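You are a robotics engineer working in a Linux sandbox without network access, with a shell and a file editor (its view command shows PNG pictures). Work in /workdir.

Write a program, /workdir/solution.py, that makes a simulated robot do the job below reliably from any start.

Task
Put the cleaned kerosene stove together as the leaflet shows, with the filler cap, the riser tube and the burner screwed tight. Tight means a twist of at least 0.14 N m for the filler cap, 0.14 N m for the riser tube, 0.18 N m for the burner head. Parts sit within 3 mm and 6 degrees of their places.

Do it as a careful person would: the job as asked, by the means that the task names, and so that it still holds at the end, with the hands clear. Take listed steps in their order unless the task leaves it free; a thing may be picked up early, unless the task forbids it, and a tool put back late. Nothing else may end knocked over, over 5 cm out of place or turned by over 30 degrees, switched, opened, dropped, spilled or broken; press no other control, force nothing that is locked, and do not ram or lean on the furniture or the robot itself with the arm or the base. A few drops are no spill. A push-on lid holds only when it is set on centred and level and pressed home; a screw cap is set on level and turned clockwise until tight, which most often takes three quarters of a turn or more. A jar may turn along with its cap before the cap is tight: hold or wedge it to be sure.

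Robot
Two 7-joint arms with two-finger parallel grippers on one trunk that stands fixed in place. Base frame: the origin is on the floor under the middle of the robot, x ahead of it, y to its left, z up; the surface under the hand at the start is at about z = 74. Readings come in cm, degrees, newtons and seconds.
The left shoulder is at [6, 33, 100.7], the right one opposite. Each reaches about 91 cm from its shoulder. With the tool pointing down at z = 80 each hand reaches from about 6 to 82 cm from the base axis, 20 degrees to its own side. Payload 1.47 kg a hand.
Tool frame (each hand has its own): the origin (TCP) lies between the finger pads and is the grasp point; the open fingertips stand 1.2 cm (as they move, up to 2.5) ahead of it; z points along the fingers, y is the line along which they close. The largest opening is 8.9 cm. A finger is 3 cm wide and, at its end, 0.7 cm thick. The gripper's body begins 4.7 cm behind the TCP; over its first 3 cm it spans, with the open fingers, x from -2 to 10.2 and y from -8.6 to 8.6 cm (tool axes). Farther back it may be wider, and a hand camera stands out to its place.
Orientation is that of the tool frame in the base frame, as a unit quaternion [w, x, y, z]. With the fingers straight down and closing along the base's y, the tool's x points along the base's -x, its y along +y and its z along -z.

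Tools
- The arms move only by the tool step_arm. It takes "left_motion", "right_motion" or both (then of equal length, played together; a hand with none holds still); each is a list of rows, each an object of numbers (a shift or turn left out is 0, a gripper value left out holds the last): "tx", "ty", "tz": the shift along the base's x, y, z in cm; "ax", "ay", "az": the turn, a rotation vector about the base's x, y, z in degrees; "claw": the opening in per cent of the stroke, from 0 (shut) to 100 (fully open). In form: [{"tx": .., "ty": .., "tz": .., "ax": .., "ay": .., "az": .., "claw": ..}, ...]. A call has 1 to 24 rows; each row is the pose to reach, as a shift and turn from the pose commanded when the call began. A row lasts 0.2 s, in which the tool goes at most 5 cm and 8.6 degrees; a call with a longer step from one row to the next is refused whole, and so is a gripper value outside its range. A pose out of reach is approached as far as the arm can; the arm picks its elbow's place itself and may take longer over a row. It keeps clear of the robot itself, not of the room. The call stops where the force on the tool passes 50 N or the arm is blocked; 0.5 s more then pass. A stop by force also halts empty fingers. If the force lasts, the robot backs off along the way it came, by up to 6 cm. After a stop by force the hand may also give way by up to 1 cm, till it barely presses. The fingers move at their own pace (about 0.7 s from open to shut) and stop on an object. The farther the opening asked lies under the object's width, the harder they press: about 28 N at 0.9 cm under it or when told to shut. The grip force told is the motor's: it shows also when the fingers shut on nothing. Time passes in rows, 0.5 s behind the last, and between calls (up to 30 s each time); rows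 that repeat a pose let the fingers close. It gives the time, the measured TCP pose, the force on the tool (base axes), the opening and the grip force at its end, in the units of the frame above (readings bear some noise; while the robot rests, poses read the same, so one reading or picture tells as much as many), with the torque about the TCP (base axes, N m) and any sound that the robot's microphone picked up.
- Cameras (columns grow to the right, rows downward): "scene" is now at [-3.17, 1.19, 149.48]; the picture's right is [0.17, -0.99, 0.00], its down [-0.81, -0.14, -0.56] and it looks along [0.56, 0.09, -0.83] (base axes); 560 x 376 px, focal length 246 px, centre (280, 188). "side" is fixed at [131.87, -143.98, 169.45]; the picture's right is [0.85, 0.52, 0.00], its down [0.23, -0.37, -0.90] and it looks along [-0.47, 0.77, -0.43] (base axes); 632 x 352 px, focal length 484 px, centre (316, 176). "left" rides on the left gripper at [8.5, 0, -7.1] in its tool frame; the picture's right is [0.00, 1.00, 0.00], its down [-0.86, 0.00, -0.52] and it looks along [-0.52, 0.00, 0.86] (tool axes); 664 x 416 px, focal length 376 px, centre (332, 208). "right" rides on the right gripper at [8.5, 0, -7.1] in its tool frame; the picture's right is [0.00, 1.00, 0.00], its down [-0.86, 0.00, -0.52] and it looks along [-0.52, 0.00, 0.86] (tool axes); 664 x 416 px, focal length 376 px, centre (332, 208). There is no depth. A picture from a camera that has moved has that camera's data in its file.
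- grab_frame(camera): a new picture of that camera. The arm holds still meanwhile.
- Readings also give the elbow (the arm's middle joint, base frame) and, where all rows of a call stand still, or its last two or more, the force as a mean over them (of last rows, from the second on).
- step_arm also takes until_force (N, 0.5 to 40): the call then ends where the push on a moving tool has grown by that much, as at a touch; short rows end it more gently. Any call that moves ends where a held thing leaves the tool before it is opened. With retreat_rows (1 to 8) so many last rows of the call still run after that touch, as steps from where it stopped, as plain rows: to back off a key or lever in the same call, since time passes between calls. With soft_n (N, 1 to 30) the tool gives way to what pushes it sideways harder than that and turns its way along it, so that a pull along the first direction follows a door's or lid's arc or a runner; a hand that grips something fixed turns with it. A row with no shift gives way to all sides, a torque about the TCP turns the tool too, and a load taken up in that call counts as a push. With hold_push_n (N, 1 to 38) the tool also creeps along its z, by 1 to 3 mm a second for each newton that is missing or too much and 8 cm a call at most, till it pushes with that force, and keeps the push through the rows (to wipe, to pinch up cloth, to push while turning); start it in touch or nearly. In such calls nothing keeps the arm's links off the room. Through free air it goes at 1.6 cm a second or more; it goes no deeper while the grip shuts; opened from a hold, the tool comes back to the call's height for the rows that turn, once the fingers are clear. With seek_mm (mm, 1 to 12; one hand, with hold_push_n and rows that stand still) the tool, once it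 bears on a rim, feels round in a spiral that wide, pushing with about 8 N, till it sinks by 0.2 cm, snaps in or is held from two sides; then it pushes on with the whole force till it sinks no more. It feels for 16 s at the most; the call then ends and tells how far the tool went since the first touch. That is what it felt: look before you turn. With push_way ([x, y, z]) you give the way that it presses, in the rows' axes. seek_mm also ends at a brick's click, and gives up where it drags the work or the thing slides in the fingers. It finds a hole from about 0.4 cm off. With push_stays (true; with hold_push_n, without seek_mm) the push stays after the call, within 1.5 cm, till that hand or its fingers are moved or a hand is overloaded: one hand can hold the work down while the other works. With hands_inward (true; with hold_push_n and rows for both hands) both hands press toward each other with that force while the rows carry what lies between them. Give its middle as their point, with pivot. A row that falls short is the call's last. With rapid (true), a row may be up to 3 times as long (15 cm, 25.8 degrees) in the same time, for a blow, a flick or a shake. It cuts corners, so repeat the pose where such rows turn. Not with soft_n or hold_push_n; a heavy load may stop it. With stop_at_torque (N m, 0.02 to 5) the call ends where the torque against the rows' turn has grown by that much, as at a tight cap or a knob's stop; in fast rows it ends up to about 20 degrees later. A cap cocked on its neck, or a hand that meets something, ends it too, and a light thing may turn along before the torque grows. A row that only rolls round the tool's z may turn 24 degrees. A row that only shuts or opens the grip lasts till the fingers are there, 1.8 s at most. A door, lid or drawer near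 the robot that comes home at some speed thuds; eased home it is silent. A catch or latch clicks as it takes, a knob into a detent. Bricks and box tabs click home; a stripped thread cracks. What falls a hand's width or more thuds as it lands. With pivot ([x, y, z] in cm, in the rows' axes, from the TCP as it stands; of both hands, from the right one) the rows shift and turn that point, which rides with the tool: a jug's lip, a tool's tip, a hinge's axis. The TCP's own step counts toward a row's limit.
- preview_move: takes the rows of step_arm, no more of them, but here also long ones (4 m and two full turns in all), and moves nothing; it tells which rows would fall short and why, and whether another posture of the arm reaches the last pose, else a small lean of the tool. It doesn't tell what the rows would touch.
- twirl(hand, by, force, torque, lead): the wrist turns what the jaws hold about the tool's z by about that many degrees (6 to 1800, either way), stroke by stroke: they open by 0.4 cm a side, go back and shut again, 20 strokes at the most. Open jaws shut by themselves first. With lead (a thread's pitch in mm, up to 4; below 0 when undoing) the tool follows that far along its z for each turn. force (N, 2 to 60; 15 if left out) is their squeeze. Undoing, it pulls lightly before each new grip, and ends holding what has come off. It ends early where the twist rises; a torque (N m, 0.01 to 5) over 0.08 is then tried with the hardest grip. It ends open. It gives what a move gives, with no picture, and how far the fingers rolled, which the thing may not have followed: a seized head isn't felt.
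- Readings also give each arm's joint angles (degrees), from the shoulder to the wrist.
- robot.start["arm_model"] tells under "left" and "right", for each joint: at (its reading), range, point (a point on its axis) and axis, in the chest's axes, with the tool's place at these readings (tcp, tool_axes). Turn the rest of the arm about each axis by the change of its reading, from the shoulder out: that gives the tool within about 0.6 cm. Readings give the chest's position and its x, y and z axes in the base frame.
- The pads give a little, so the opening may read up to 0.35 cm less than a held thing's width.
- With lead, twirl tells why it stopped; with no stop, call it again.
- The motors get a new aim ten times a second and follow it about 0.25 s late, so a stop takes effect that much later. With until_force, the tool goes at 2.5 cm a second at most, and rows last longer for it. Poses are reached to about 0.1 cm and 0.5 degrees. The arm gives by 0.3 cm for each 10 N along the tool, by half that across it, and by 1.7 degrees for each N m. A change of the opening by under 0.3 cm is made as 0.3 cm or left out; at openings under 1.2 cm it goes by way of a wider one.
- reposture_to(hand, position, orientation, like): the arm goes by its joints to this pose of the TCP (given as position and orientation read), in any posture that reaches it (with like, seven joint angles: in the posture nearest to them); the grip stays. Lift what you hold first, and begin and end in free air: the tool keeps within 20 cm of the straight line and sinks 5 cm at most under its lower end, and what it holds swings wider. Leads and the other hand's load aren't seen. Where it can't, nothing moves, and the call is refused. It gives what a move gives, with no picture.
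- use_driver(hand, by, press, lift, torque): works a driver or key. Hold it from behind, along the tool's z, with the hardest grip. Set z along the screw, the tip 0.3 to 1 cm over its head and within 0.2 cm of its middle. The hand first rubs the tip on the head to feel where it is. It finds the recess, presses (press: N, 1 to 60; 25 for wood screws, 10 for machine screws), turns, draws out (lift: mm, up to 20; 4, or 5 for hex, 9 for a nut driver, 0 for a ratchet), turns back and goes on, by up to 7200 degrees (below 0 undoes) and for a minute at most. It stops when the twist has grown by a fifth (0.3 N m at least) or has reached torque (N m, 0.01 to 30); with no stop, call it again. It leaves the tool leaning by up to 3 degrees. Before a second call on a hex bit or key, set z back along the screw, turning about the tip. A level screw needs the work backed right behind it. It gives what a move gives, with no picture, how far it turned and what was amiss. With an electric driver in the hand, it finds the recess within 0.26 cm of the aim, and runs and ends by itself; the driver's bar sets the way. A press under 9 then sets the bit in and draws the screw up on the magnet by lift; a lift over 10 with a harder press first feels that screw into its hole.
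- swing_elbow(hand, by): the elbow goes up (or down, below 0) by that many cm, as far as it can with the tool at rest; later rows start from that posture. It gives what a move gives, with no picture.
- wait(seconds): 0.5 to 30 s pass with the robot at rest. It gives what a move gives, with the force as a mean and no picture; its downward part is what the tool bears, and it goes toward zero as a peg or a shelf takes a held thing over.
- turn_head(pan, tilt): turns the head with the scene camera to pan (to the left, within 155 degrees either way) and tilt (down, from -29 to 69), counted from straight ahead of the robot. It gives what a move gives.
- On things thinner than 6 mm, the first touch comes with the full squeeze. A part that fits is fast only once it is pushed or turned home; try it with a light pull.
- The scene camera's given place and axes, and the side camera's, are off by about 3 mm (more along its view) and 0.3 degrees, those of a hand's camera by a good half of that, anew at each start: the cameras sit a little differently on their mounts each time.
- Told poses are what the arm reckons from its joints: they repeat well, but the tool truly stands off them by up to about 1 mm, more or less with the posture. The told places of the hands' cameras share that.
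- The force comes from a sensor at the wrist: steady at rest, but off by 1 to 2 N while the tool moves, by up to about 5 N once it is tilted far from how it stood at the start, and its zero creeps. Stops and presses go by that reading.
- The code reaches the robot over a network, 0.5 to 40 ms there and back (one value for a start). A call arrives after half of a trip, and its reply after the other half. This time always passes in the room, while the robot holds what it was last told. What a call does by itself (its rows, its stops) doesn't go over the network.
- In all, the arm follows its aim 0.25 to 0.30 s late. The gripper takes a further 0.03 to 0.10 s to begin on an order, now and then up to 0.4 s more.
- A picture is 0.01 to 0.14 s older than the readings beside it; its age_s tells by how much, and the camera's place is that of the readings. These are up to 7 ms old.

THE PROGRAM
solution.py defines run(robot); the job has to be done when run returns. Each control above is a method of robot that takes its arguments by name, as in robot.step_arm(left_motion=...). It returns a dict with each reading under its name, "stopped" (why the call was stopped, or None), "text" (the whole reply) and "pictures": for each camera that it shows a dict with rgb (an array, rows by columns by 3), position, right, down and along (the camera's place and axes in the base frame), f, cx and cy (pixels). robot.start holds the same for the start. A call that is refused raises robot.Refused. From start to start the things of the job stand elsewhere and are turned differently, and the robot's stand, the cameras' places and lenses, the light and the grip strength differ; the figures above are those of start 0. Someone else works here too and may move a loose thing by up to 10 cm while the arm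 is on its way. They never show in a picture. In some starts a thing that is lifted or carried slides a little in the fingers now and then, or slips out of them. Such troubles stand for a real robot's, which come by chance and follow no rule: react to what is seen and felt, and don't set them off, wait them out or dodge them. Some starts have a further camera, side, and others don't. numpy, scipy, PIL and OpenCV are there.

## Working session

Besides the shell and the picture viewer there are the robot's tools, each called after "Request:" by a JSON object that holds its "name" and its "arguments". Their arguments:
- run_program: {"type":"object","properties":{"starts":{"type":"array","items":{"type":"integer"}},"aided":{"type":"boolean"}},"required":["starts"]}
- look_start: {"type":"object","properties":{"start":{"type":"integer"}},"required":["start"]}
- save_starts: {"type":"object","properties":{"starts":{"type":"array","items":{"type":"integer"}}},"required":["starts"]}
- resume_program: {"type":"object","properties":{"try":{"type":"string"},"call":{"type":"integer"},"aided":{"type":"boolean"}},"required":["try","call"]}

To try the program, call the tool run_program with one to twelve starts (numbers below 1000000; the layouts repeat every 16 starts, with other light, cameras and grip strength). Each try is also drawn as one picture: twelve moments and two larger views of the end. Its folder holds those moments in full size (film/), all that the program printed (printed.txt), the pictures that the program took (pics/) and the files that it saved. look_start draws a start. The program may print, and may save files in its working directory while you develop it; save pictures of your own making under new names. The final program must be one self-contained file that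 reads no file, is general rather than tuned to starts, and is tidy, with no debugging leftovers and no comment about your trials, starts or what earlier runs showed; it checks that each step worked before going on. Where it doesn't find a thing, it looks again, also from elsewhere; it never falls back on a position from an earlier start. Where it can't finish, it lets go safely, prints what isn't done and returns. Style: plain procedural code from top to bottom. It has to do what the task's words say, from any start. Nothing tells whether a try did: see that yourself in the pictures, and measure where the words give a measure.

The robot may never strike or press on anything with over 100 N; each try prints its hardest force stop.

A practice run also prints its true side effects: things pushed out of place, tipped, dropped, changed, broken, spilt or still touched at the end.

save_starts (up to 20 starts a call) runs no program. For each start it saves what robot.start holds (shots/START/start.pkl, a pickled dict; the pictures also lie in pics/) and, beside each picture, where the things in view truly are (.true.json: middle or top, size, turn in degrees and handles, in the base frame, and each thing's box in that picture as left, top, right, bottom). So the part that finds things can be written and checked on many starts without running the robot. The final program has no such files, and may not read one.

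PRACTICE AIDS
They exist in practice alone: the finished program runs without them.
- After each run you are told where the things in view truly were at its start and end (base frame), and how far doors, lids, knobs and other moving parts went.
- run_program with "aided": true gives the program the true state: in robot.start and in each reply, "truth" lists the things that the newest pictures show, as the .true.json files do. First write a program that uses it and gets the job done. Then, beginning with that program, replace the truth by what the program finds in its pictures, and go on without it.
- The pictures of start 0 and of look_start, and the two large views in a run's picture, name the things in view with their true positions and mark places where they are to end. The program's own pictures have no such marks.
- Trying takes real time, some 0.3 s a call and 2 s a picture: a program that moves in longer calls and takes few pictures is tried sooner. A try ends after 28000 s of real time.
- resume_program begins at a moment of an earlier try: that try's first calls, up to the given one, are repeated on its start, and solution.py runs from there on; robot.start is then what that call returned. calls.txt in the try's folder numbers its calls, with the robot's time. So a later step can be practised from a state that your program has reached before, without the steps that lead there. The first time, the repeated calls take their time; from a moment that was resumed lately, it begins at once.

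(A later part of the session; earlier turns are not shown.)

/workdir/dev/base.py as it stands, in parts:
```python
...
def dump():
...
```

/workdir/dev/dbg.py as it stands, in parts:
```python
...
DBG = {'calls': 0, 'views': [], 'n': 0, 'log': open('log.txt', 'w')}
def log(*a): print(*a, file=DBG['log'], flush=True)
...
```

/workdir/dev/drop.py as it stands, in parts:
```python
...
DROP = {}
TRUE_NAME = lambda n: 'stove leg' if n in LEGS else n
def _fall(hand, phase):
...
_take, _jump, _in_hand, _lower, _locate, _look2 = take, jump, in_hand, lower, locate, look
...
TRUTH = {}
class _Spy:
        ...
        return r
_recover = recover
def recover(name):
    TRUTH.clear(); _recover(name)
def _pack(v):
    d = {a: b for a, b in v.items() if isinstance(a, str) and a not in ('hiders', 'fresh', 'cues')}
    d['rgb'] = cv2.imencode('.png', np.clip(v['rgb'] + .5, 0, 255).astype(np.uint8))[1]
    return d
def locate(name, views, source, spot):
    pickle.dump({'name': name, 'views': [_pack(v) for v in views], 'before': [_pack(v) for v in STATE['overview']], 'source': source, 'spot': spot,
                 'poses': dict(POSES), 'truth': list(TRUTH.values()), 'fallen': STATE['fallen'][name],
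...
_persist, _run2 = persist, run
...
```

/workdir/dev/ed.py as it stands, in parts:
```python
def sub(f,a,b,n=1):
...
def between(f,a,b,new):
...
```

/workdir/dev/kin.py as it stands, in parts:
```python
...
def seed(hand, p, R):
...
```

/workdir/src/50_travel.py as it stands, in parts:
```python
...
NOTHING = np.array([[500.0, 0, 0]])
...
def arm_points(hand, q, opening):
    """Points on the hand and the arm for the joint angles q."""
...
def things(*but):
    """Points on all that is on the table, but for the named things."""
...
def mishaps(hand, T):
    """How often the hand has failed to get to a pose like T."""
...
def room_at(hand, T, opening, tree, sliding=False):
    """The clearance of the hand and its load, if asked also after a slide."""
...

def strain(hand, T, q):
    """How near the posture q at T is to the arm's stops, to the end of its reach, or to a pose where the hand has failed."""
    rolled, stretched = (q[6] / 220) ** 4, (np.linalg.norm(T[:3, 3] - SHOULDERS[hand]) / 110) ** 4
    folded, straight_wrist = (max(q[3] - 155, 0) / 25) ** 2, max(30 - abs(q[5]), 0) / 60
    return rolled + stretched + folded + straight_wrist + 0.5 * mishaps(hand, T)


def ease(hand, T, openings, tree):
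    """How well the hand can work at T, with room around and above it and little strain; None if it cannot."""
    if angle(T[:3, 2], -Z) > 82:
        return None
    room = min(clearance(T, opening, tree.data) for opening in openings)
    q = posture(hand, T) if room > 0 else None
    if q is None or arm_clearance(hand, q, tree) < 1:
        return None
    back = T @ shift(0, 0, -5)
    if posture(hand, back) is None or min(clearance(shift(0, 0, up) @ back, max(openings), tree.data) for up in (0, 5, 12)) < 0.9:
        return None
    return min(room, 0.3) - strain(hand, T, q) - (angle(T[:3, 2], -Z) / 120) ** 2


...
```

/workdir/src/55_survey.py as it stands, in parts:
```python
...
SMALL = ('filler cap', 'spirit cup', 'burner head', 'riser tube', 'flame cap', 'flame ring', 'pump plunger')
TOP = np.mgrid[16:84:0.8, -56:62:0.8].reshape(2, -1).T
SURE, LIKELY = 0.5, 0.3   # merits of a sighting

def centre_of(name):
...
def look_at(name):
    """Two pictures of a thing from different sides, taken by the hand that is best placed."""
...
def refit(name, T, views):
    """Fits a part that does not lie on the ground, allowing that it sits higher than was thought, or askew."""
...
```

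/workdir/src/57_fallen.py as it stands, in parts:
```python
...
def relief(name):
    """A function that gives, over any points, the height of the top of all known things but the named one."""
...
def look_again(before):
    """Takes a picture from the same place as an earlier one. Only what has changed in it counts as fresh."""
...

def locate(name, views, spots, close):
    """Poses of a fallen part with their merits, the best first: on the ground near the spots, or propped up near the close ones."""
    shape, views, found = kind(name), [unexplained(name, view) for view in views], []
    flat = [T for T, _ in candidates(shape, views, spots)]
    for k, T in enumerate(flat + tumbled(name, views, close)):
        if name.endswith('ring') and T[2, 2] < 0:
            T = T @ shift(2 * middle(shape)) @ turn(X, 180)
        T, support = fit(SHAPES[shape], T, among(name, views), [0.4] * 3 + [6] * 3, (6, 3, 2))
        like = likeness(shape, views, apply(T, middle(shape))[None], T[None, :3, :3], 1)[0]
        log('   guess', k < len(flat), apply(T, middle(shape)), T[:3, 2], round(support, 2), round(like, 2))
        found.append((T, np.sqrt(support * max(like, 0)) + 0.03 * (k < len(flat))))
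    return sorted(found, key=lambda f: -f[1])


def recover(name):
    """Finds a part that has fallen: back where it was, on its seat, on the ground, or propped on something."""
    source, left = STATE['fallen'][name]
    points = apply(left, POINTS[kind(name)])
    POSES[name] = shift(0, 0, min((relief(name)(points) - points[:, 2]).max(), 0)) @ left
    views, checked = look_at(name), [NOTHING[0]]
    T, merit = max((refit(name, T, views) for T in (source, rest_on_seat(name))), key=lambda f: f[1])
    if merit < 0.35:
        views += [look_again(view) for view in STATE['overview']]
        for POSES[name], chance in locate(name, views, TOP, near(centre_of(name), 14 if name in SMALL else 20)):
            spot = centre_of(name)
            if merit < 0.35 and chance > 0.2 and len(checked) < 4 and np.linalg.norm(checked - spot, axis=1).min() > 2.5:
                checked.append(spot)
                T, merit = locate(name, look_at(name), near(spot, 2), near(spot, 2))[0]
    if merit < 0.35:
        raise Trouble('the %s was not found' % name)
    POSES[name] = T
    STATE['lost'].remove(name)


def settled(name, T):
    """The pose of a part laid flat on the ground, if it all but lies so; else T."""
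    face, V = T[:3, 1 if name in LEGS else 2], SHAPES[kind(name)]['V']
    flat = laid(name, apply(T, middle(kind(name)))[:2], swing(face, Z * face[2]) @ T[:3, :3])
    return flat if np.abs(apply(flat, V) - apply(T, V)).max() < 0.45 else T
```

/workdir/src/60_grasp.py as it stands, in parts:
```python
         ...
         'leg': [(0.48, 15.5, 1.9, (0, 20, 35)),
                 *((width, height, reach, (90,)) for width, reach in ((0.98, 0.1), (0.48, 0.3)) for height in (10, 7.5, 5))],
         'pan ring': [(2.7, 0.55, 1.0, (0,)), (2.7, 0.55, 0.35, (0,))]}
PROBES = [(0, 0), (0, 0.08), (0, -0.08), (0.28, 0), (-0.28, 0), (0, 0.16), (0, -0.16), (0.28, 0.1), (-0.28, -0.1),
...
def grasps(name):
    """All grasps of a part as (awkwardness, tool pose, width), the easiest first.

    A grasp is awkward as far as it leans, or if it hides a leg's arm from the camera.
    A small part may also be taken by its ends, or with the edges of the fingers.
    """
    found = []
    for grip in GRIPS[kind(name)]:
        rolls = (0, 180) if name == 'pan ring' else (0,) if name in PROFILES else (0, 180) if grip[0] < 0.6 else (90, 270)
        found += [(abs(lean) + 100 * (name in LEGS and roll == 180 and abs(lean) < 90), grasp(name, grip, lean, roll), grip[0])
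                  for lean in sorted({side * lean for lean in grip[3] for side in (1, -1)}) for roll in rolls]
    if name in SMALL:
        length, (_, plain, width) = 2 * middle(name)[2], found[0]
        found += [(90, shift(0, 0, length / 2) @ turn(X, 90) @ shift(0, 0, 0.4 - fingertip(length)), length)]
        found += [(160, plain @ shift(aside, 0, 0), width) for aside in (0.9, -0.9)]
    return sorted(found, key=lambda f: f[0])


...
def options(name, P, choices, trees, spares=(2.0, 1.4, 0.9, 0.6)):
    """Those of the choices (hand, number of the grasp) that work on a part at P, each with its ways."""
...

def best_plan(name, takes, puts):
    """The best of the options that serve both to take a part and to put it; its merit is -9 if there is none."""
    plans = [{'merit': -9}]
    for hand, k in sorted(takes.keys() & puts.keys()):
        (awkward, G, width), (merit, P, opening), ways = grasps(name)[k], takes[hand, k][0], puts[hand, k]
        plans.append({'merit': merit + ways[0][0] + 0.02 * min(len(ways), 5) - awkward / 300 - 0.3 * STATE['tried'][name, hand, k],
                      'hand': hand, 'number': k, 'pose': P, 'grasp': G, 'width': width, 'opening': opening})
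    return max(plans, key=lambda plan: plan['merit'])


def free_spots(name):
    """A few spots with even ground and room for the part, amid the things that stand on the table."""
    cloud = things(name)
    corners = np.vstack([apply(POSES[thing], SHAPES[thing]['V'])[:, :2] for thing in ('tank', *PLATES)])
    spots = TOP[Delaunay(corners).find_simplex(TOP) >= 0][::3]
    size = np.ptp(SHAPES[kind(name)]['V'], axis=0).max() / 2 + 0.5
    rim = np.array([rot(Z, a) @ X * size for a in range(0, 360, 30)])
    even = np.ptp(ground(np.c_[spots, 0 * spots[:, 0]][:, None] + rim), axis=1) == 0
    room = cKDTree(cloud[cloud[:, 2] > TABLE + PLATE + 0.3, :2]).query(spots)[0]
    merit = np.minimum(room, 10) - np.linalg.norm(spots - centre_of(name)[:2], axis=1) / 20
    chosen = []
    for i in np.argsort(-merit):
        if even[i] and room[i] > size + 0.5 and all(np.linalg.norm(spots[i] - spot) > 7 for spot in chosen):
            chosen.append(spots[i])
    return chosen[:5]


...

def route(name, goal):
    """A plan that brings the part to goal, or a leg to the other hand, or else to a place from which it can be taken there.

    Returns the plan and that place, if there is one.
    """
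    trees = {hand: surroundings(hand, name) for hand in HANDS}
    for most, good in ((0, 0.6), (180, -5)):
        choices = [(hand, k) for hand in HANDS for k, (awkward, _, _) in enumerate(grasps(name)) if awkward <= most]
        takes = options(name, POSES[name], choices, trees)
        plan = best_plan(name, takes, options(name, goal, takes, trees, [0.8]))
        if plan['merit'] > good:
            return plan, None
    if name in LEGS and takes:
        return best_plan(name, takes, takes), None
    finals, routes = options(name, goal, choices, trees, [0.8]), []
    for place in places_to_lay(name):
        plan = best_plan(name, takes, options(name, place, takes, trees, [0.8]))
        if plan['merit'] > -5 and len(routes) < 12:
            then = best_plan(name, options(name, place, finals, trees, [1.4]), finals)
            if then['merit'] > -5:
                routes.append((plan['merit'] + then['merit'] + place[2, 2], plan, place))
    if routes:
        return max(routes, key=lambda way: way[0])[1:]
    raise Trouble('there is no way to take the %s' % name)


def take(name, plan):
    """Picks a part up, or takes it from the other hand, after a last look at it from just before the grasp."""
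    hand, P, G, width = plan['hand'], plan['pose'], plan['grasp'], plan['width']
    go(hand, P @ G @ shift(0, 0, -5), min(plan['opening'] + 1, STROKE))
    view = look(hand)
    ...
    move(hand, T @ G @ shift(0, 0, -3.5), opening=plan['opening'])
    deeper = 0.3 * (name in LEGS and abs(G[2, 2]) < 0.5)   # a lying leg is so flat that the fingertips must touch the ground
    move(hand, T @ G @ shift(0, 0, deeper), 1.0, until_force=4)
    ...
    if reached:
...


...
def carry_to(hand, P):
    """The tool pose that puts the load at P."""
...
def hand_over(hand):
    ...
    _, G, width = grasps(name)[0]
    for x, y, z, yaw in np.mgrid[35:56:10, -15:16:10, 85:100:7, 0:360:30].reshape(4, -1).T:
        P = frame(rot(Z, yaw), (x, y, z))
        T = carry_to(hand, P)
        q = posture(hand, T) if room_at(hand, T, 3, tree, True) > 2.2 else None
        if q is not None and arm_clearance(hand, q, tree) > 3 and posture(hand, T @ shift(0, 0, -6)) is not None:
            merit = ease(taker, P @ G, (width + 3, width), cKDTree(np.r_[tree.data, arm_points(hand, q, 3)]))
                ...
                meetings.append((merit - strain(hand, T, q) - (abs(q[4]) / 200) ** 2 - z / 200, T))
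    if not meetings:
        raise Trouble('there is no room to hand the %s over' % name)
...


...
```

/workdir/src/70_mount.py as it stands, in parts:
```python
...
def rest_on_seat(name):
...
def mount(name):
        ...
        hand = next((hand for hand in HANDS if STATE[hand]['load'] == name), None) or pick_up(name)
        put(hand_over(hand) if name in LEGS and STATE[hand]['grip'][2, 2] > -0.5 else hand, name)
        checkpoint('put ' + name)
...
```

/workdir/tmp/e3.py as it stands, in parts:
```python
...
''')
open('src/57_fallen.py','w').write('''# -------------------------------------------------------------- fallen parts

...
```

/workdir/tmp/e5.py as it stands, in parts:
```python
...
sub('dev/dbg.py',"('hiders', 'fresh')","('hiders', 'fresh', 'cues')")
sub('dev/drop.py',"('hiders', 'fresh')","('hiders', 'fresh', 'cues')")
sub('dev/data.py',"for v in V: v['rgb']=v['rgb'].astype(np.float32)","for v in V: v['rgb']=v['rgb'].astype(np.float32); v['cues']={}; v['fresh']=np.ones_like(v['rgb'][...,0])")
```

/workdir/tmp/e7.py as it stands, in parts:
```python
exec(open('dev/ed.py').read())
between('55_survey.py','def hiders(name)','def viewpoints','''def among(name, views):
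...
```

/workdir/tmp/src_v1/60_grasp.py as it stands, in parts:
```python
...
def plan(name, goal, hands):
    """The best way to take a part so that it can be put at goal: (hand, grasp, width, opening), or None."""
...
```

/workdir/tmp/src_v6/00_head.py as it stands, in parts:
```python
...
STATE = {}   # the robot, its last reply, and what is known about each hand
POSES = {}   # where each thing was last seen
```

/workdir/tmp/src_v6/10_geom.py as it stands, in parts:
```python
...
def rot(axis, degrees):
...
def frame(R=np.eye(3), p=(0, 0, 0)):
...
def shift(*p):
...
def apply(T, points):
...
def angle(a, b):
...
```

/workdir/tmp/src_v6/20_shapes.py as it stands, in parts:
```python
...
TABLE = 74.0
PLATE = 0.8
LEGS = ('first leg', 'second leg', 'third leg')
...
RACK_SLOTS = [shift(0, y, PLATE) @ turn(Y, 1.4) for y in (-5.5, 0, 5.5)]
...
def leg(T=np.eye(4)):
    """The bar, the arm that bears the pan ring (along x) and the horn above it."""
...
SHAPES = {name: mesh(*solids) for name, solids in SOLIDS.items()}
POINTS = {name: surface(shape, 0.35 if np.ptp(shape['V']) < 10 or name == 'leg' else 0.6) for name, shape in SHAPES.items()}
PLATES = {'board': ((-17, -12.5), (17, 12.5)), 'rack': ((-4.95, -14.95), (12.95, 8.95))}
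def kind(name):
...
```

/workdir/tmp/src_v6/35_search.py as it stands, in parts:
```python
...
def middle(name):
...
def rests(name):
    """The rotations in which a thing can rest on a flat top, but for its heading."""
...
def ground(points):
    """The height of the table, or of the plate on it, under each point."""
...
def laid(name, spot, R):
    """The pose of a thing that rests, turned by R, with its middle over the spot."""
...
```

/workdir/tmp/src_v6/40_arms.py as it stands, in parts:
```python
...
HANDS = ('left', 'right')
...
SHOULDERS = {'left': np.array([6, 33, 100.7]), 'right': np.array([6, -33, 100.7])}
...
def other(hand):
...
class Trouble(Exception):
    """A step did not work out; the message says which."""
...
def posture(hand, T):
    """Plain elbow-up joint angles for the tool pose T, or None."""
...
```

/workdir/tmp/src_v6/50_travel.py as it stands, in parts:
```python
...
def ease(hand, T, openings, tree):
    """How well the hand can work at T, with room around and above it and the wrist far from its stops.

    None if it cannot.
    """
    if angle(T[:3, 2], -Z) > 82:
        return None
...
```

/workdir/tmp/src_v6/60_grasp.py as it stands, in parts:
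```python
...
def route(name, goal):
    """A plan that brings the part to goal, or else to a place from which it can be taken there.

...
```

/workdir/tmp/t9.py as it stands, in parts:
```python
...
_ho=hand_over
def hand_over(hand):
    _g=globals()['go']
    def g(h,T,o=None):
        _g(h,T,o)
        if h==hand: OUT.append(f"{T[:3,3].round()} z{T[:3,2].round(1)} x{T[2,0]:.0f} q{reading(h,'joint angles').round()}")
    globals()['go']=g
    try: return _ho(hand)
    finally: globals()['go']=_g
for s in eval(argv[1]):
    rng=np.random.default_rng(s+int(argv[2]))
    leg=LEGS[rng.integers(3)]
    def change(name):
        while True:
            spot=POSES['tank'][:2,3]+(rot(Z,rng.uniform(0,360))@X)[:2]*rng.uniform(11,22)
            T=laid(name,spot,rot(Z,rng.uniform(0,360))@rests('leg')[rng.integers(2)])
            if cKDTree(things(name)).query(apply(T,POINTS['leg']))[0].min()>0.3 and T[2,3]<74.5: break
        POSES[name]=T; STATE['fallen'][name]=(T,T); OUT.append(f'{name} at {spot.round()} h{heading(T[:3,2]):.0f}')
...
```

```bash
cd /workdir && python3 - <<'E'
exec(open('dev/ed.py').read())
sub('src/60_grasp.py','''                 *((width, height, reach, (90,)) for width, reach in ((0.98, 0.1), (0.48, 0.3)) for height in (10, 7.5, 5))],
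''','''                 *((width, height, reach, leans) for height in (10, 6.5, 3, 13.5)
                   for width, reach, leans in ((0.98, 0.1, (90,)), (0.98, -0.97, (55, 125)), (0.48, 0.3, (90,)), (0.48, -0.7, (55, 125))))],
''')
sub('src/60_grasp.py','''        found += [(abs(lean) + 100 * (name in LEGS and roll == 180 and abs(lean) < 90), grasp''','''        found += [(abs(lean) + 100 * (name in LEGS and roll == 180 and abs(lean) < 45), grasp''')
sub('src/60_grasp.py','''def best_plan(name, takes, puts):''','''def sideways(name, G):
    """Whether the grasp G is one for a lying leg."""
    return name in LEGS and G[2, 2] > -0.7


def endings(name, goal, choices, trees):
    """The options that put a part at goal. A leg that is held from the side, square and low, gets there by the other hand."""
    every = grasps(name)
    found = options(name, goal, [(hand, k) for hand, k in choices if not sideways(name, every[k][1])], trees, [0.8])
    passed = [(hand, k) for hand, k in choices if name in LEGS and abs(every[k][1][2, 2]) < 0.1 and every[k][1][2, 3] < 11]
    return {**found, **{choice: [(-0.5 - abs(every[choice[1]][1][2, 3] - 10) / 30,)] for choice in passed}}


def best_plan(name, takes, puts):''')
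sub('src/60_grasp.py','''    """A plan that brings the part to goal, or a leg to the other hand, or else''','''    """A plan that brings the part to goal, or else''')
sub('src/60_grasp.py','''    if name in LEGS and takes:
        return best_plan(name, takes, takes), None
''','')
sub('src/60_grasp.py','''options(name, goal, takes, trees, [0.8]))''','''endings(name, goal, takes, trees))''')
sub('src/60_grasp.py','''options(name, goal, choices, trees, [0.8]), []''','''endings(name, goal, choices, trees), []''')
sub('src/60_grasp.py','''0.3 * (name in LEGS and abs(G[2, 2]) < 0.5) ''','''0.3 * sideways(name, G) ''')
sub('src/70_mount.py','''name in LEGS and STATE[hand]['grip'][2, 2] > -0.5 else''','''sideways(name, STATE[hand]['grip']) else''')
sub('src/60_grasp.py','''np.mgrid[35:56:10, -15:16:10, 85:100:7, 0:360:30]''','''np.mgrid[38:63:8, -20:21:10, 85:100:7, 0:360:30]''')
sub('src/60_grasp.py','''        q = posture(hand, T) if room_at(hand, T, 3, tree, True) > 2.2 else None
''','''        ahead = angle(T[:3, 2], T[:3, 3] - SHOULDERS[hand]) < 50
        q = posture(hand, T) if ahead and room_at(hand, T, 3, tree, True) > 2.2 else None
''')
between('src/60_grasp.py','def free_spots(name):','def route(','''def free_spots(name, cloud):
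    """A few spots with even ground and room for the part, amid the things that stand on the table."""
    corners = np.vstack([apply(POSES[thing], SHAPES[thing]['V'])[:, :2] for thing in ('tank', *PLATES)])
    spots = TOP[Delaunay(corners).find_simplex(TOP) >= 0][::3]
    size = 3 if name in LEGS else np.ptp(SHAPES[name]['V'], axis=0).max() / 2 + 0.5
    rim = np.array([rot(Z, a) @ X * size for a in range(0, 360, 30)])
    even = np.ptp(ground(np.c_[spots, 0 * spots[:, 0]][:, None] + rim), axis=1) == 0
    room = cloud.query(spots)[0]
    merit = np.minimum(room, 10) - np.linalg.norm(spots - centre_of(name)[:2], axis=1) / 20
    chosen = []
    for i in np.argsort(-merit):
        if even[i] and room[i] > size + 0.5 and all(np.linalg.norm(spots[i] - spot) > 7 for spot in chosen):
            chosen.append(spots[i])
    return chosen[:5]


def places_to_lay(name):
    """Poses in which the part can be set down for a while, the most upright first."""
    points = things(name)
    cloud = cKDTree(points[points[:, 2] > TABLE + PLATE + 0.3, :2])
    spots = free_spots(name, cloud)
    places = [laid(name, spot, rot(Z, yaw) @ rest) for rest in rests(kind(name)) if rest[2, 2] > -0.6 for spot in spots
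              for yaw in range(0, 360, 360 if rest[2, 2] > 0.99 else 45)]
    slots = [POSES['rack'] @ slot for leg, slot in zip(LEGS, RACK_SLOTS) if leg == name]
    return [P for P in places if cloud.query(apply(P, POINTS[kind(name)])[:, :2])[0].min() > 0.8] + slots


''')
sub('tmp/t9.py',"and T[2,3]<74.5: break","and T[2,3]<74.5 and spot[0]>27: break")
E
export OMP_NUM_THREADS=1; (timeout 570 python3 tmp/t9.py "range(0,8)" 0 > tmp/o1.txt 2>&1 &  timeout 570 python3 tmp/t9.py "range(8,16)" 0 > tmp/o2.txt 2>&1; wait); cat tmp/o1.txt tmp/o2.txt | uniq | cut -c1-330
```

```text
0: sim 41s 29 calls cpu 41s third leg at [29.  6.] h24 [third l r m-0.72 w0.98 t0 L90] (meet 42 -0.26) [44. -1. 91.] z[ 0.9  0.5 -0. ] x1 q[ -56. -100.  110.  157.   22.  -64.   91.] 
   GO FAIL ['aim', 'engage', 'park'] from [39.9 -3.6 92. ] [ 0.87  0.5  -0.  ] [-48. -97. 115. 166.  25. -65.  92.] to [ 24. -52. 112.] [ 0. -0. -1.] [ -46.53  -40.43    0.    126.18   -0.01   94.24 -136.53]
      rises [(92.0, 2.8, 10.6), (95.0, 2.8, 14.1), (98.0, 2.8, 17.0), (102.0, 2.8, 12.1), (107.0, 1.53, 10.1)]
      falls [(112.0, 2.8, 38.5), (115.0, 2.8, 39.1), (118.0, 2.8, 39.9), (122.0, 2.8, 41.2), (127.0, 2.8, 43.3), (133.0, 2.8, 46.8)] 
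   !! the right hand did not get through 
   GO FAIL ['aim', 'engage', 'park'] from [39.9 -3.6 92. ] [ 0.87  0.5  -0.  ] [-48. -97. 115. 166.  25. -65.  92.] to [ 24. -52. 112.] [ 0. -0. -1.] [ -46.53  -40.43    0.    126.18   -0.01   94.24 -136.53]
      rises [(92.0, 2.8, 10.6), (95.0, 2.8, 14.1), (98.0, 2.8, 17.0), (102.0, 2.8, 12.1), (107.0, 1.53, 10.1)]
      falls [(112.0, 2.8, 38.5), (115.0, 2.8, 39.1), (118.0, 2.8, 39.9), (122.0, 2.8, 41.2), (127.0, 2.8, 43.3), (133.0, 2.8, 46.8)] 
   !! the right hand did not get through 
   GO FAIL ['aim', 'engage', 'park'] from [39.9 -3.6 92. ] [ 0.87  0.5  -0.  ] [-48. -97. 115. 166.  25. -65.  92.] to [ 24. -52. 112.] [ 0. -0. -1.] [ -46.53  -40.43    0.    126.18   -0.01   94.24 -136.53]
      rises [(92.0, 2.8, 10.6), (95.0, 2.8, 14.1), (98.0, 2.8, 17.0), (102.0, 2.8, 12.1), (107.0, 1.53, 10.1)]
      falls [(112.0, 2.8, 38.5), (115.0, 2.8, 39.1), (118.0, 2.8, 39.9), (122.0, 2.8, 41.2), (127.0, 2.8, 43.3), (133.0, 2.8, 46.8)] 
   !! the right hand did not get through 
   FAILED third leg
1: sim 121s 68 calls cpu 32s second leg at [55. -2.] h72 [second  l m-0.04 w0.98 t35 L55 VIA] [second  l m-0.37 w0.98 t0 L90] (meet 44 -0.55) [ 44.  -9. 109.] z[ 0.9 -0.5  0. ] x-1 q[-52. -85.  74. 144. -21. -47. -83.]
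2: sim 94s 49 calls cpu 26s third leg at [32. -2.] h158 [third l l m-0.6 w0.98 t0 L90] (meet 44 -0.5) [ 44.  -9. 102.] z[ 0.9 -0.5  0. ] x-1 q[-51. -91.  86. 147.  -5. -48. -86.]
3: sim 82s 49 calls cpu 49s third leg at [36.  9.] h121 [third l l m-0.17 w0.98 t35 L125 VIA] [third l r m-0.32 w0.98 t0 L90] (meet 51 -0.54) [44. -1. 95.] z[0.9 0.5 0. ] x-1 q[ -56. -100.  101.  159.   12.  -65.  -85.] 
   GO FAIL ['aim', 'engage', 'park'] from [39.9 -3.7 95.6] [ 0.87  0.5  -0.  ] [-47. -98. 104. 169.  13. -66. -84.] to [ 24. -52. 112.] [ 0. -0. -1.] [ -46.52  -40.45    0.    126.16    0.01   94.29 -136.52]
      rises [(95.6, 2.8, 14.4), (98.6, 2.8, 17.0), (101.6, 2.8, 12.3), (105.6, 1.53, 10.6)]
      falls [(112.0, 2.8, 38.5), (115.0, 2.8, 39.2), (118.0, 2.8, 39.9), (122.0, 2.8, 41.2), (127.0, 2.8, 43.3), (133.0, 2.8, 46.9)] 
   !! the right hand did not get through 
   GO FAIL ['aim', 'engage', 'park'] from [39.9 -3.7 95.6] [ 0.87  0.5  -0.  ] [-47. -98. 104. 169.  13. -66. -84.] to [ 24. -52. 112.] [ 0. -0. -1.] [ -46.52  -40.45    0.    126.16    0.01   94.29 -136.52]
      rises [(95.6, 2.8, 14.4), (98.6, 2.8, 17.0), (101.6, 2.8, 12.3), (105.6, 1.53, 10.6)]
      falls [(112.0, 2.8, 38.5), (115.0, 2.8, 39.2), (118.0, 2.8, 39.9), (122.0, 2.8, 41.2), (127.0, 2.8, 43.3), (133.0, 2.8, 46.9)] 
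   !! the right hand did not get through 
   GO FAIL ['aim', 'engage', 'park'] from [39.9 -3.7 95.6] [ 0.87  0.5  -0.  ] [-47. -98. 104. 169.  13. -66. -84.] to [ 24. -52. 112.] [ 0. -0. -1.] [ -46.52  -40.45    0.    126.16    0.01   94.29 -136.52]
      rises [(95.6, 2.8, 14.4), (98.6, 2.8, 17.0), (101.6, 2.8, 12.3), (105.6, 1.53, 10.6)]
      falls [(112.0, 2.8, 38.5), (115.0, 2.8, 39.2), (118.0, 2.8, 39.9), (122.0, 2.8, 41.2), (127.0, 2.8, 43.3), (133.0, 2.8, 46.9)] 
   !! the right hand did not get through 
   FAILED third leg
4: sim 43s 27 calls cpu 46s third leg at [28. 16.] h75 [third l r m-0.83 w0.98 t0 L90] (meet 35 -0.27) [44. -1. 88.] z[ 0.9  0.5 -0. ] x1 q[-60. -96. 119. 153.  32. -66.  82.] 
   GO FAIL ['aim', 'engage', 'park'] from [39.9 -3.6 88.5] [ 0.87  0.5  -0.  ] [-53. -93. 124. 162.  37. -67.  82.] to [ 24. -52. 112.] [ 0. -0. -1.] [ -46.53  -40.45    0.    126.18    0.     94.27 -136.52]
      rises [(88.5, 2.8, 6.0), (91.5, 2.8, 9.0), (94.5, 2.8, 11.9), (98.5, 2.8, 16.2), (103.5, 2.58, 11.4), (109.5, 0.63, 9.6)]
      falls [(112.0, 2.8, 38.5), (115.0, 2.8, 39.1), (118.0, 2.8, 39.9), (122.0, 2.8, 41.2), (127.0, 2.8, 43.3), (133.0, 2.8, 46.8)] 
   !! the right hand did not get through 
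   GO FAIL ['aim', 'engage', 'park'] from [39.9 -3.6 88.5] [ 0.87  0.5  -0.  ] [-53. -93. 124. 162.  37. -67.  82.] to [ 24. -52. 112.] [ 0. -0. -1.] [ -46.53  -40.45    0.    126.18    0.     94.27 -136.52]
      rises [(88.5, 2.8, 6.0), (91.5, 2.8, 9.0), (94.5, 2.8, 11.9), (98.5, 2.8, 16.2), (103.5, 2.58, 11.4), (109.5, 0.63, 9.6)]
      falls [(112.0, 2.8, 38.5), (115.0, 2.8, 39.1), (118.0, 2.8, 39.9), (122.0, 2.8, 41.2), (127.0, 2.8, 43.3), (133.0, 2.8, 46.8)] 
   !! the right hand did not get through 
   GO FAIL ['aim', 'engage', 'park'] from [39.9 -3.6 88.5] [ 0.87  0.5  -0.  ] [-53. -93. 124. 162.  37. -67.  82.] to [ 24. -52. 112.] [ 0. -0. -1.] [ -46.53  -40.45    0.    126.18    0.     94.27 -136.52]
      rises [(88.5, 2.8, 6.0), (91.5, 2.8, 9.0), (94.5, 2.8, 11.9), (98.5, 2.8, 16.2), (103.5, 2.58, 11.4), (109.5, 0.63, 9.6)]
      falls [(112.0, 2.8, 38.5), (115.0, 2.8, 39.1), (118.0, 2.8, 39.9), (122.0, 2.8, 41.2), (127.0, 2.8, 43.3), (133.0, 2.8, 46.8)] 
   !! the right hand did not get through 
   FAILED third leg
5: sim 39s 18 calls cpu 13s third leg at [66. 18.] h57 
   !! there is no way to take the third leg 
   FAILED third leg
6: sim 53s 30 calls cpu 22s second leg at [71. 13.] h-27 [second  l m-0.73 w0.98 t0 L90] (meet 70 -0.47) [ 44. -19.  95.] z[ 0.9 -0.5 -0. ] x1 q[ 74.  47.  -7. 114.  42. -72.  -9.] (q4 166 second) 
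   !! the second leg cannot be brought to its place as it is held 
   FAILED second leg
7: sim 81s 48 calls cpu 93s third leg at [74.  1.] h171 [third l r m-0.05 w0.98 t0 L90 VIA] 
   GO FAIL ['pick_up', 'take', 'take'] from [ 66.5 -12.4  87.3] [ 0.24  0.42 -0.88] [ 11.  27.   4. 104.  35.  33. 107.] to [69.9 -0.4 81.6] [ 0.  0. -1.] [27.04 67.28  0.   36.94  0.   75.79 35.97]
      rises [(87.3, 2.8, 8.5), (90.3, 2.8, 8.5), (93.3, 2.8, 9.0), (97.3, 2.8, 10.4), (102.3, 2.8, 34.4), (108.3, 2.8, 40.4), (115.3, 2.8, 46.0), (123.3, 2.8, 43.2)]
      falls [(81.6, 0.74, 3.3), (84.6, 0.74, 4.3)] 
   !! the right hand did not get through [third l r m-0.3 w0.98 t35 L55 VIA] [third l r m-0.34 w0.98 t0 L90] (meet 76 -0.25) [44.  9. 95.] z[0.9 0.5 0. ] x-1 q[ -49. -108.   94.  146.    0.  -46.  -72.] 
   GO FAIL ['aim', 'engage', 'park'] from [39.9  6.4 95.5] [ 0.87  0.5  -0.  ] [ -39. -106.   96.  156.   -1.  -45.  -72.] to [ 24. -52. 112.] [ 0. -0. -1.] [ -46.57  -40.47   -0.    126.22    0.01   94.25 -136.57]
      rises [(95.5, 2.8, 10.9), (98.5, 2.8, 13.6), (101.5, 2.79, 12.4), (105.5, 1.49, 10.6)]
      falls [(112.0, 2.8, 38.5), (115.0, 2.8, 39.1), (118.0, 2.8, 39.9), (122.0, 2.8, 41.2), (127.0, 2.8, 43.2), (133.0, 2.8, 46.8)] 
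   !! the right hand did not get through 
   GO FAIL ['aim', 'engage', 'park'] from [39.9  6.4 95.5] [ 0.87  0.5  -0.  ] [ -39. -106.   96.  156.   -1.  -45.  -72.] to [ 24. -52. 112.] [ 0. -0. -1.] [ -46.57  -40.47   -0.    126.22    0.01   94.25 -136.57]
      rises [(95.5, 2.8, 10.9), (98.5, 2.8, 13.6), (101.5, 2.79, 12.4), (105.5, 1.49, 10.6)]
      falls [(112.0, 2.8, 38.5), (115.0, 2.8, 39.1), (118.0, 2.8, 39.9), (122.0, 2.8, 41.2), (127.0, 2.8, 43.2), (133.0, 2.8, 46.8)] 
   !! the right hand did not get through 
   FAILED third leg
8: sim 55s 32 calls cpu 16s third leg at [60. 24.] h-3 [third l l m-0.73 w0.98 t0 L90] (meet 44 -0.23) [37. -8. 98.] z[ 0.5 -0.9 -0. ] x1 q[ 46.  26.   0. 151. -13. -87.   0.] 
   !! the third leg cannot be brought to its place as it is held 
   FAILED third leg
9: sim 89s 48 calls cpu 17s second leg at [58. 15.] h-95 [second  l m-0.65 w0.98 t0 L90] (meet 56 -0.47) [ 44. -19.  95.] z[ 0.9 -0.5 -0. ] x1 q[ 74.  47.  -7. 114.  42. -72.  -9.] (q4 165 second)
10: sim 53s 32 calls cpu 64s third leg at [48. -2.] h-0 [third l l m-0.88 w0.98 t0 L90] (meet 66 -0.26) 
   ~~ row falls short third leg left [44. -9. 93.] [ -49. -115.   89.  146.   -8.  -47.  -60.] go go move 
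   GO FAIL ['hand_over', 'hand_over', 'g'] from [44.2 -9.  95.2] [ 0.87 -0.5  -0.  ] [ -49. -115.   89.  146.   -8.  -47.  -60.] to [44.2 -9.  91.5] [ 0.87 -0.5  -0.  ] [ -49.72 -102.71  103.9   144.2    16.18  -45.13  -86.61]
      rises [(95.2, 2.8, 7.3), (98.2, 2.8, 9.6), (101.2, 2.8, 12.0), (105.2, 2.8, 15.4), (110.2, 2.8, 19.4), (116.2, 2.8, 20.1), (123.2, 2.8, 21.4), (131.2, 2.8, 24.4)]
      falls [(91.5, 2.8, 10.5), (94.5, 2.8, 13.0), (97.5, 2.8, 14.1), (101.5, 2.8, 15.6), (106.5, 2.8, 17.5), (112.5, 2.8, 19.5), (119.5, 2.8, 20.8), (127.5, 2.8, 23.7)] 
   !! the left hand did not get through (meet 66 -0.26) 
   GO FAIL ['hand_over', 'hand_over', 'g'] from [44.2 -9.  95.2] [ 0.87 -0.5  -0.  ] [ -49. -115.   89.  146.   -8.  -47.  -60.] to [45.  -8.2 91.5] [ 0.5  -0.87 -0.  ] [ 147.84 -101.86 -104.41  143.98  -17.5   -53.14   88.34]
      rises [(95.2, 2.8, 7.3), (98.2, 2.8, 9.6), (101.2, 2.8, 12.0), (105.2, 2.8, 15.4), (110.2, 2.8, 19.4), (116.2, 2.8, 20.1), (123.2, 2.8, 21.4), (131.2, 2.8, 24.4)]
      falls [(91.5, 2.4, 6.8), (94.5, 2.8, 7.2), (97.5, 2.8, 8.1), (101.5, 2.8, 10.1), (106.5, 2.8, 18.5), (112.5, 2.8, 22.7), (119.5, 2.8, 27.2), (127.5, 2.8, 29.5)] 
   !! the left hand did not get through (meet 66 -0.27) [44.  1. 91.] z[ 0.9 -0.5 -0. ] x-1 q[ -56. -100.  110.  157.   22.  -64.  -89.] 
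   GO FAIL ['aim', 'engage', 'park'] from [39.9  3.6 92.1] [ 0.87 -0.5  -0.  ] [-48. -97. 114. 166.  24. -65. -88.] to [ 24.  52. 112.] [-0. -0. -1.] [ -46.56  -40.4    -0.    126.12   -0.     94.27 -136.55]
      rises [(92.1, 2.8, 11.1), (95.1, 2.8, 14.1), (98.1, 2.8, 17.0), (102.1, 2.8, 12.1), (107.1, 1.52, 10.1)]
      falls [(112.0, 2.8, 38.5), (115.0, 2.8, 39.1), (118.0, 2.8, 39.9), (122.0, 2.8, 41.2), (127.0, 2.8, 43.2), (133.0, 2.8, 46.8)] 
   !! the left hand did not get through 
   FAILED third leg
11: sim 82s 47 calls cpu 10s first leg at [52.  6.] h43 [first l l m-0.64 w0.98 t0 L90] (meet 63 -0.26) [ 37. -18. 102.] z[ 0.5 -0.9 -0. ] x1 q[ 58.  26.  -0. 137.  -2. -73.   1.]
12: sim 81s 45 calls cpu 20s second leg at [29. 16.] h-116 [second  r m-0.62 w0.98 t0 L90] (meet 48 -0.55) [ 44.   9. 109.] z[0.9 0.5 0. ] x-1 q[-52. -85.  74. 144. -21. -47. -83.]
13: sim 38s 15 calls cpu 8s third leg at [64. 11.] h-49 
   !! there is no way to take the third leg 
   FAILED third leg
14: sim 98s 48 calls cpu 27s first leg at [52. 21.] h-5 [first l l m-0.6 w0.98 t0 L90] (meet 53 -0.47) [ 44. -19.  95.] z[ 0.9 -0.5 -0. ] x1 q[ 74.  47.  -7. 114.  42. -72.  -9.] (q4 166 first )
15: sim 88s 45 calls cpu 25s third leg at [29. 11.] h-169 [third l r m-0.61 w0.98 t0 L90] (meet 46 -0.55) [ 44.   9. 109.] z[0.9 0.5 0. ] x-1 q[  43.   -9.   12.  137. -143.   43.  -27.]
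```

```bash
cd /workdir && python3 - <<'E'
exec(open('dev/ed.py').read())
between('src/60_grasp.py','def hand_over(hand):','    if not meetings:','''def hand_over(hand):
    """Holds a leg, which it has by the side, aslant in free air for the other hand to take by the top. Returns that hand."""
    name, taker, tree, meetings = STATE[hand]['load'], other(hand), cKDTree(things()), []
    _, G, width = grasps(name)[0]
    for x, y, z, yaw, roll in np.mgrid[30:55:8, -20:21:10, 86:101:7, 0:360:30, 0:360:90].reshape(5, -1).T:
        P = frame(rot(Z, yaw) @ rot(Y, 45) @ rot(Z, roll), (x, y, z)) @ shift(0, 0, -10)
        T = carry_to(hand, P)
        giving = ease(hand, T, [3], tree) if angle(T[:3, 2], -Z) < 60 and room_at(hand, T, 3, tree, True) > 2.2 else None
        if giving is not None:
            taking = ease(taker, P @ G, (width + 3, width), cKDTree(np.r_[tree.data, arm_points(hand, posture(hand, T), 3)]))
            if taking is not None:
                meetings.append((giving + taking - z / 200, T))
''')
between('src/60_grasp.py','def endings(','def best_plan(','''def endings(name, goal, choices, trees):
    """The options that put a part at goal. A leg that is held from the side, square and low, gets there by the other hand."""
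    every = grasps(name)
    found = options(name, goal, [(hand, k) for hand, k in choices if not sideways(name, every[k][1])], trees, [0.8])
    takers = options(name, goal, [(hand, 0) for hand in HANDS if name in LEGS], trees, [0.8])
    for hand, k in choices:
        _, _, lean, height = every[k][1][2]
        if name in LEGS and abs(lean) < 0.1 and height < 11:
            found[hand, k] = [(height / 30 - (0.8 if (other(hand), 0) in takers else 3),)]
    return found


''')
# ease keeps its own terms again
between('src/50_travel.py','def strain(','def ease(','')
sub('src/50_travel.py','''    """How well the hand can work at T, with room around and above it and little strain; None if it cannot."""
''','''    """How well the hand can work at T, with room around and above it and the wrist far from its stops.

    None if it cannot.
    """
''')
sub('src/50_travel.py','''    return min(room, 0.3) - strain(hand, T, q) - (angle(T[:3, 2], -Z) / 120) ** 2
''','''    rolled, stretched = (q[6] / 220) ** 4, (np.linalg.norm(T[:3, 3] - SHOULDERS[hand]) / 110) ** 4
    folded, straight_wrist = (max(q[3] - 155, 0) / 25) ** 2, max(30 - abs(q[5]), 0) / 60
    return min(room, 0.3) - rolled - stretched - folded - straight_wrist - (angle(T[:3, 2], -Z) / 120) ** 2 - 0.5 * mishaps(hand, T)
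''')
E
export OMP_NUM_THREADS=1; (timeout 570 python3 tmp/t9.py "range(0,8)" 0 > tmp/o1.txt 2>&1 &  timeout 570 python3 tmp/t9.py "range(8,16)" 0 > tmp/o2.txt 2>&1; wait); cat tmp/o1.txt tmp/o2.txt | awk '!s[$0]++' | cut -c1-300
```

```text
0: sim 73s 41 calls cpu 17s third leg at [29.  6.] h24 [third l r m-0.68 w0.98 t0 L90] (meet 124 -0.25) [30. -4. 99.] z[ 0.   0.7 -0.7] x1 q[ 40. -37.  -4. 158.  52.  42. -89.]
1: sim 114s 67 calls cpu 32s second leg at [55. -2.] h72 [second  l m-0.04 w0.98 t35 L55 VIA] [second  l m-0.34 w0.98 t0 L90] (meet 97 -0.22) [ 31.   0. 101.] z[-0.7 -0.  -0.7] x-1 q[ 36.  16.   1.  94.  26. 107.  36.]
2: sim 80s 45 calls cpu 16s third leg at [32. -2.] h158 [third l l m-0.57 w0.98 t0 L90] (meet 101 -0.21) [31. 21. 95.] z[-0.6 -0.4 -0.7] x-1 q[  5.  -6.  -0. 131.  24.  93.  28.]
3: sim 115s 65 calls cpu 36s third leg at [36.  9.] h121 [third l l m-0.17 w0.98 t35 L125 VIA] [third l r m-0.29 w0.98 t0 L90] (meet 110 -0.18) [31. -0. 95.] z[-0.7  0.  -0.7] x-1 q[ 36.  19.   1. 101.  25.  98.  32.]
4: sim 73s 43 calls cpu 15s third leg at [28. 16.] h75 [third l r m-0.79 w0.98 t0 L90] (meet 89 -0.25) [24.  7. 96.] z[ 0.6  0.4 -0.7] x1 q[ 68. -21.   5. 150. -63.  31.  94.]
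5: sim 39s 18 calls cpu 15s third leg at [66. 18.] h57 
   !! there is no way to take the third leg 
   FAILED third leg
6: sim 52s 29 calls cpu 32s second leg at [71. 13.] h-27 [second  l m-2.9 w0.98 t0 L90] (meet 130 -0.34) [ 28. -10.  94.] z[ 0.7 -0.  -0.7] x1 q[ 79.   0.   0. 129. -57.  56. 114.] 
   !! the second leg cannot be brought to its place as it is held 
   FAILED second leg
7: sim 109s 62 calls cpu 76s third leg at [74.  1.] h171 [third l r m-0.05 w0.98 t0 L90 VIA] 
   GO FAIL ['pick_up', 'take', 'take'] from [ 66.5 -12.4  87.3] [ 0.24  0.42 -0.88] [ 11.  27.   4. 104.  35.  33. 107.] to [69.9 -0.4 81.6] [ 0.  0. -1.] [27.04 67.28  0.   36.94  0.   75.79 35.97]
      rises [(87.3, 2.8, 8.5), (90.3, 2.8, 8.5), (93.3, 2.8, 9.0), (97.3, 2.8, 10.4), (102.3, 2.8, 34.4), (108.3, 2.8, 40.4), (115.3, 2.8, 46.0), (123.3, 2.8, 43.2)]
      falls [(81.6, 0.74, 3.3), (84.6, 0.74, 4.3)] 
   !! the right hand did not get through [third l r m-0.3 w0.98 t35 L55 VIA] [third l r m-0.31 w0.98 t0 L90] (meet 166 -0.2) [29.  0. 95.] z[ 0.7 -0.  -0.7] x-1 q[ 72. -18.   3. 149. -58.  52. -68.]
8: sim 49s 29 calls cpu 19s third leg at [60. 24.] h-3 [third l l m-2.9 w0.98 t0 L90] (meet 118 -0.25) [27. -8. 99.] z[ 0.6 -0.4 -0.7] x1 q[ 66. -20.   5. 146. -59.  30.  87.] 
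   !! the third leg cannot be brought to its place as it is held 
9: sim 86s 46 calls cpu 20s second leg at [58. 15.] h-95 [second  l m-0.62 w0.98 t0 L90] (meet 119 -0.34) [ 29. -10.  94.] z[ 0.7 -0.  -0.7] x1 q[ 79.   0.   0. 129. -57.  56. 114.]
10: sim 77s 44 calls cpu 16s third leg at [48. -2.] h-0 [third l l m-0.85 w0.98 t0 L90] (meet 123 -0.2) [26. -0. 92.] z[ 0.7  0.  -0.7] x-1 q[ 76. -16.   2. 150. -59.  53. -61.]
11: sim 78s 44 calls cpu 17s first leg at [52.  6.] h43 [first l l m-0.61 w0.98 t0 L90] (meet 129 -0.23) [ 30.   1. 101.] z[ 0.  -0.7 -0.7] x1 q[ 46. -35.  -5. 154.  49.  40. -82.]
12: sim 73s 44 calls cpu 17s second leg at [29. 16.] h-116 [second  r m-0.59 w0.98 t0 L90] (meet 113 -0.18) [31.  0. 95.] z[-0.7 -0.  -0.7] x-1 q[ 36.  19.   1. 101.  25.  98.  32.]
13: sim 38s 15 calls cpu 9s third leg at [64. 11.] h-49 
14: sim 99s 48 calls cpu 24s first leg at [52. 21.] h-5 [first l l m-0.56 w0.98 t0 L90] (meet 117 -0.34) [ 28. -10.  94.] z[ 0.7  0.  -0.7] x1 q[ 78.   0.   0. 129. -57.  56. 114.]
15: sim 75s 43 calls cpu 19s third leg at [29. 11.] h-169 [third l r m-0.58 w0.98 t0 L90] (meet 108 -0.2) [ 31. -11.  94.] z[-0.6  0.4 -0.7] x-1 q[ 19.  -2.  -0. 128.  32.  88.  37.]
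```

```bash
cd /workdir && python3 - <<'E'
exec(open('dev/ed.py').read())
sub('src/60_grasp.py','np.mgrid[30:55:8, -20:21:10','np.mgrid[38:55:8, -20:21:10')
between('src/57_fallen.py','def recover(name):','def settled(','''def recover(name):
    """Finds a part that has fallen: back where it was, on its seat, on the ground, or propped on something."""
    source, left = STATE['fallen'][name]
    points = apply(left, POINTS[kind(name)])
    POSES[name] = shift(0, 0, min((relief(name)(points) - points[:, 2]).max(), 0)) @ left
    views, checked = look_at(name), NOTHING
    T, merit = max((refit(name, T, views) for T in (source, rest_on_seat(name))), key=lambda f: f[1])
    if merit < FOUND:
        views += [look_again(view) for view in STATE['overview']]
        for guess, chance in locate(name, views, TOP, near(centre_of(name), 14 if name in SMALL else 20)):
            spot = apply(guess, middle(kind(name)))
            if merit < FOUND and chance > 0.2 and len(checked) < 4 and np.linalg.norm(checked - spot, axis=1).min() > 2.5:
                POSES[name], checked = guess, np.r_[checked, [spot]]
                T, merit = locate(name, look_at(name), near(spot, 2), near(spot, 2))[0]
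    if merit < FOUND:
        raise Trouble('the %s was not found' % name)
    POSES[name] = T
    STATE['lost'].remove(name)


''')
sub('src/55_survey.py','SURE, LIKELY = 0.5, 0.3   #','SURE, FOUND, LIKELY = 0.5, 0.35, 0.3   #')
between('dev/drop.py','_recover = recover','def _pack','''_recover = recover
def recover(name):
    TRUTH.clear()
    try: _recover(name)
    finally:
        T = POSES[name]; c = centre_of(name); known = [centre_of(l) for l in LEGS if l != name]
        ts = [t for t in TRUTH.values() if t['name'] == TRUE_NAME(name) and (name not in LEGS or min(np.linalg.norm(k - t['centre']) for k in known) > 1)]
        log('LOCATED', name, name not in STATE['lost'], c, round(angle(T[:3, 2], Z)), 'true', [(t['centre'], t['tilt'], round(float(np.linalg.norm(c - t['centre'])), 1)) for t in ts])
''')
between('dev/drop.py','def locate(name','NEEDS =','''def locate(name, views, spots, close):
    pickle.dump({'name': name, 'views': [_pack(v) for v in views], 'before': [_pack(v) for v in STATE['overview']] if len(views) > 2 else [], 'spots': spots, 'close': close,
                 'poses': dict(POSES), 'truth': list(TRUTH.values()), 'fallen': STATE['fallen'][name],
                 'state': {k: v for k, v in STATE.items() if k not in ('robot', 'now', 'overview')},
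                 'start': {k: STATE['robot'].start[k] for k in ('arm_model', 'chest position')}}, open('drop%04d.pkl' % DBG['calls'], 'wb'))
    found = _locate(name, views, spots, close)
    log('  locate', len(views), [(apply(T, middle(kind(name))).round(1), round(float(m), 2)) for T, m in found[:3]])
    return found
''')
sub('dev/drop.py',"def take(name, plan):\n    _take(name, plan); _fall(plan['hand'], 'lift')","def take(name, plan):\n    _take(name, plan); _fall(plan['hand'], 'lift')")
open('dev/droplegs.py','w').write('''
ORDER = LEGS
def run(robot):
    random.seed(str(robot.start['left_position']) + str(robot.start['pictures']['left']['rgb'].sum()))
    for name in ORDER: DROP[name] = random.choice(['carry', 'hover'])
    log('DROPS', DROP)
    _run2(_Spy(robot))
''')
E
dev/build.sh dbg.py drop.py droplegs.py
```

```text
(no output)
```

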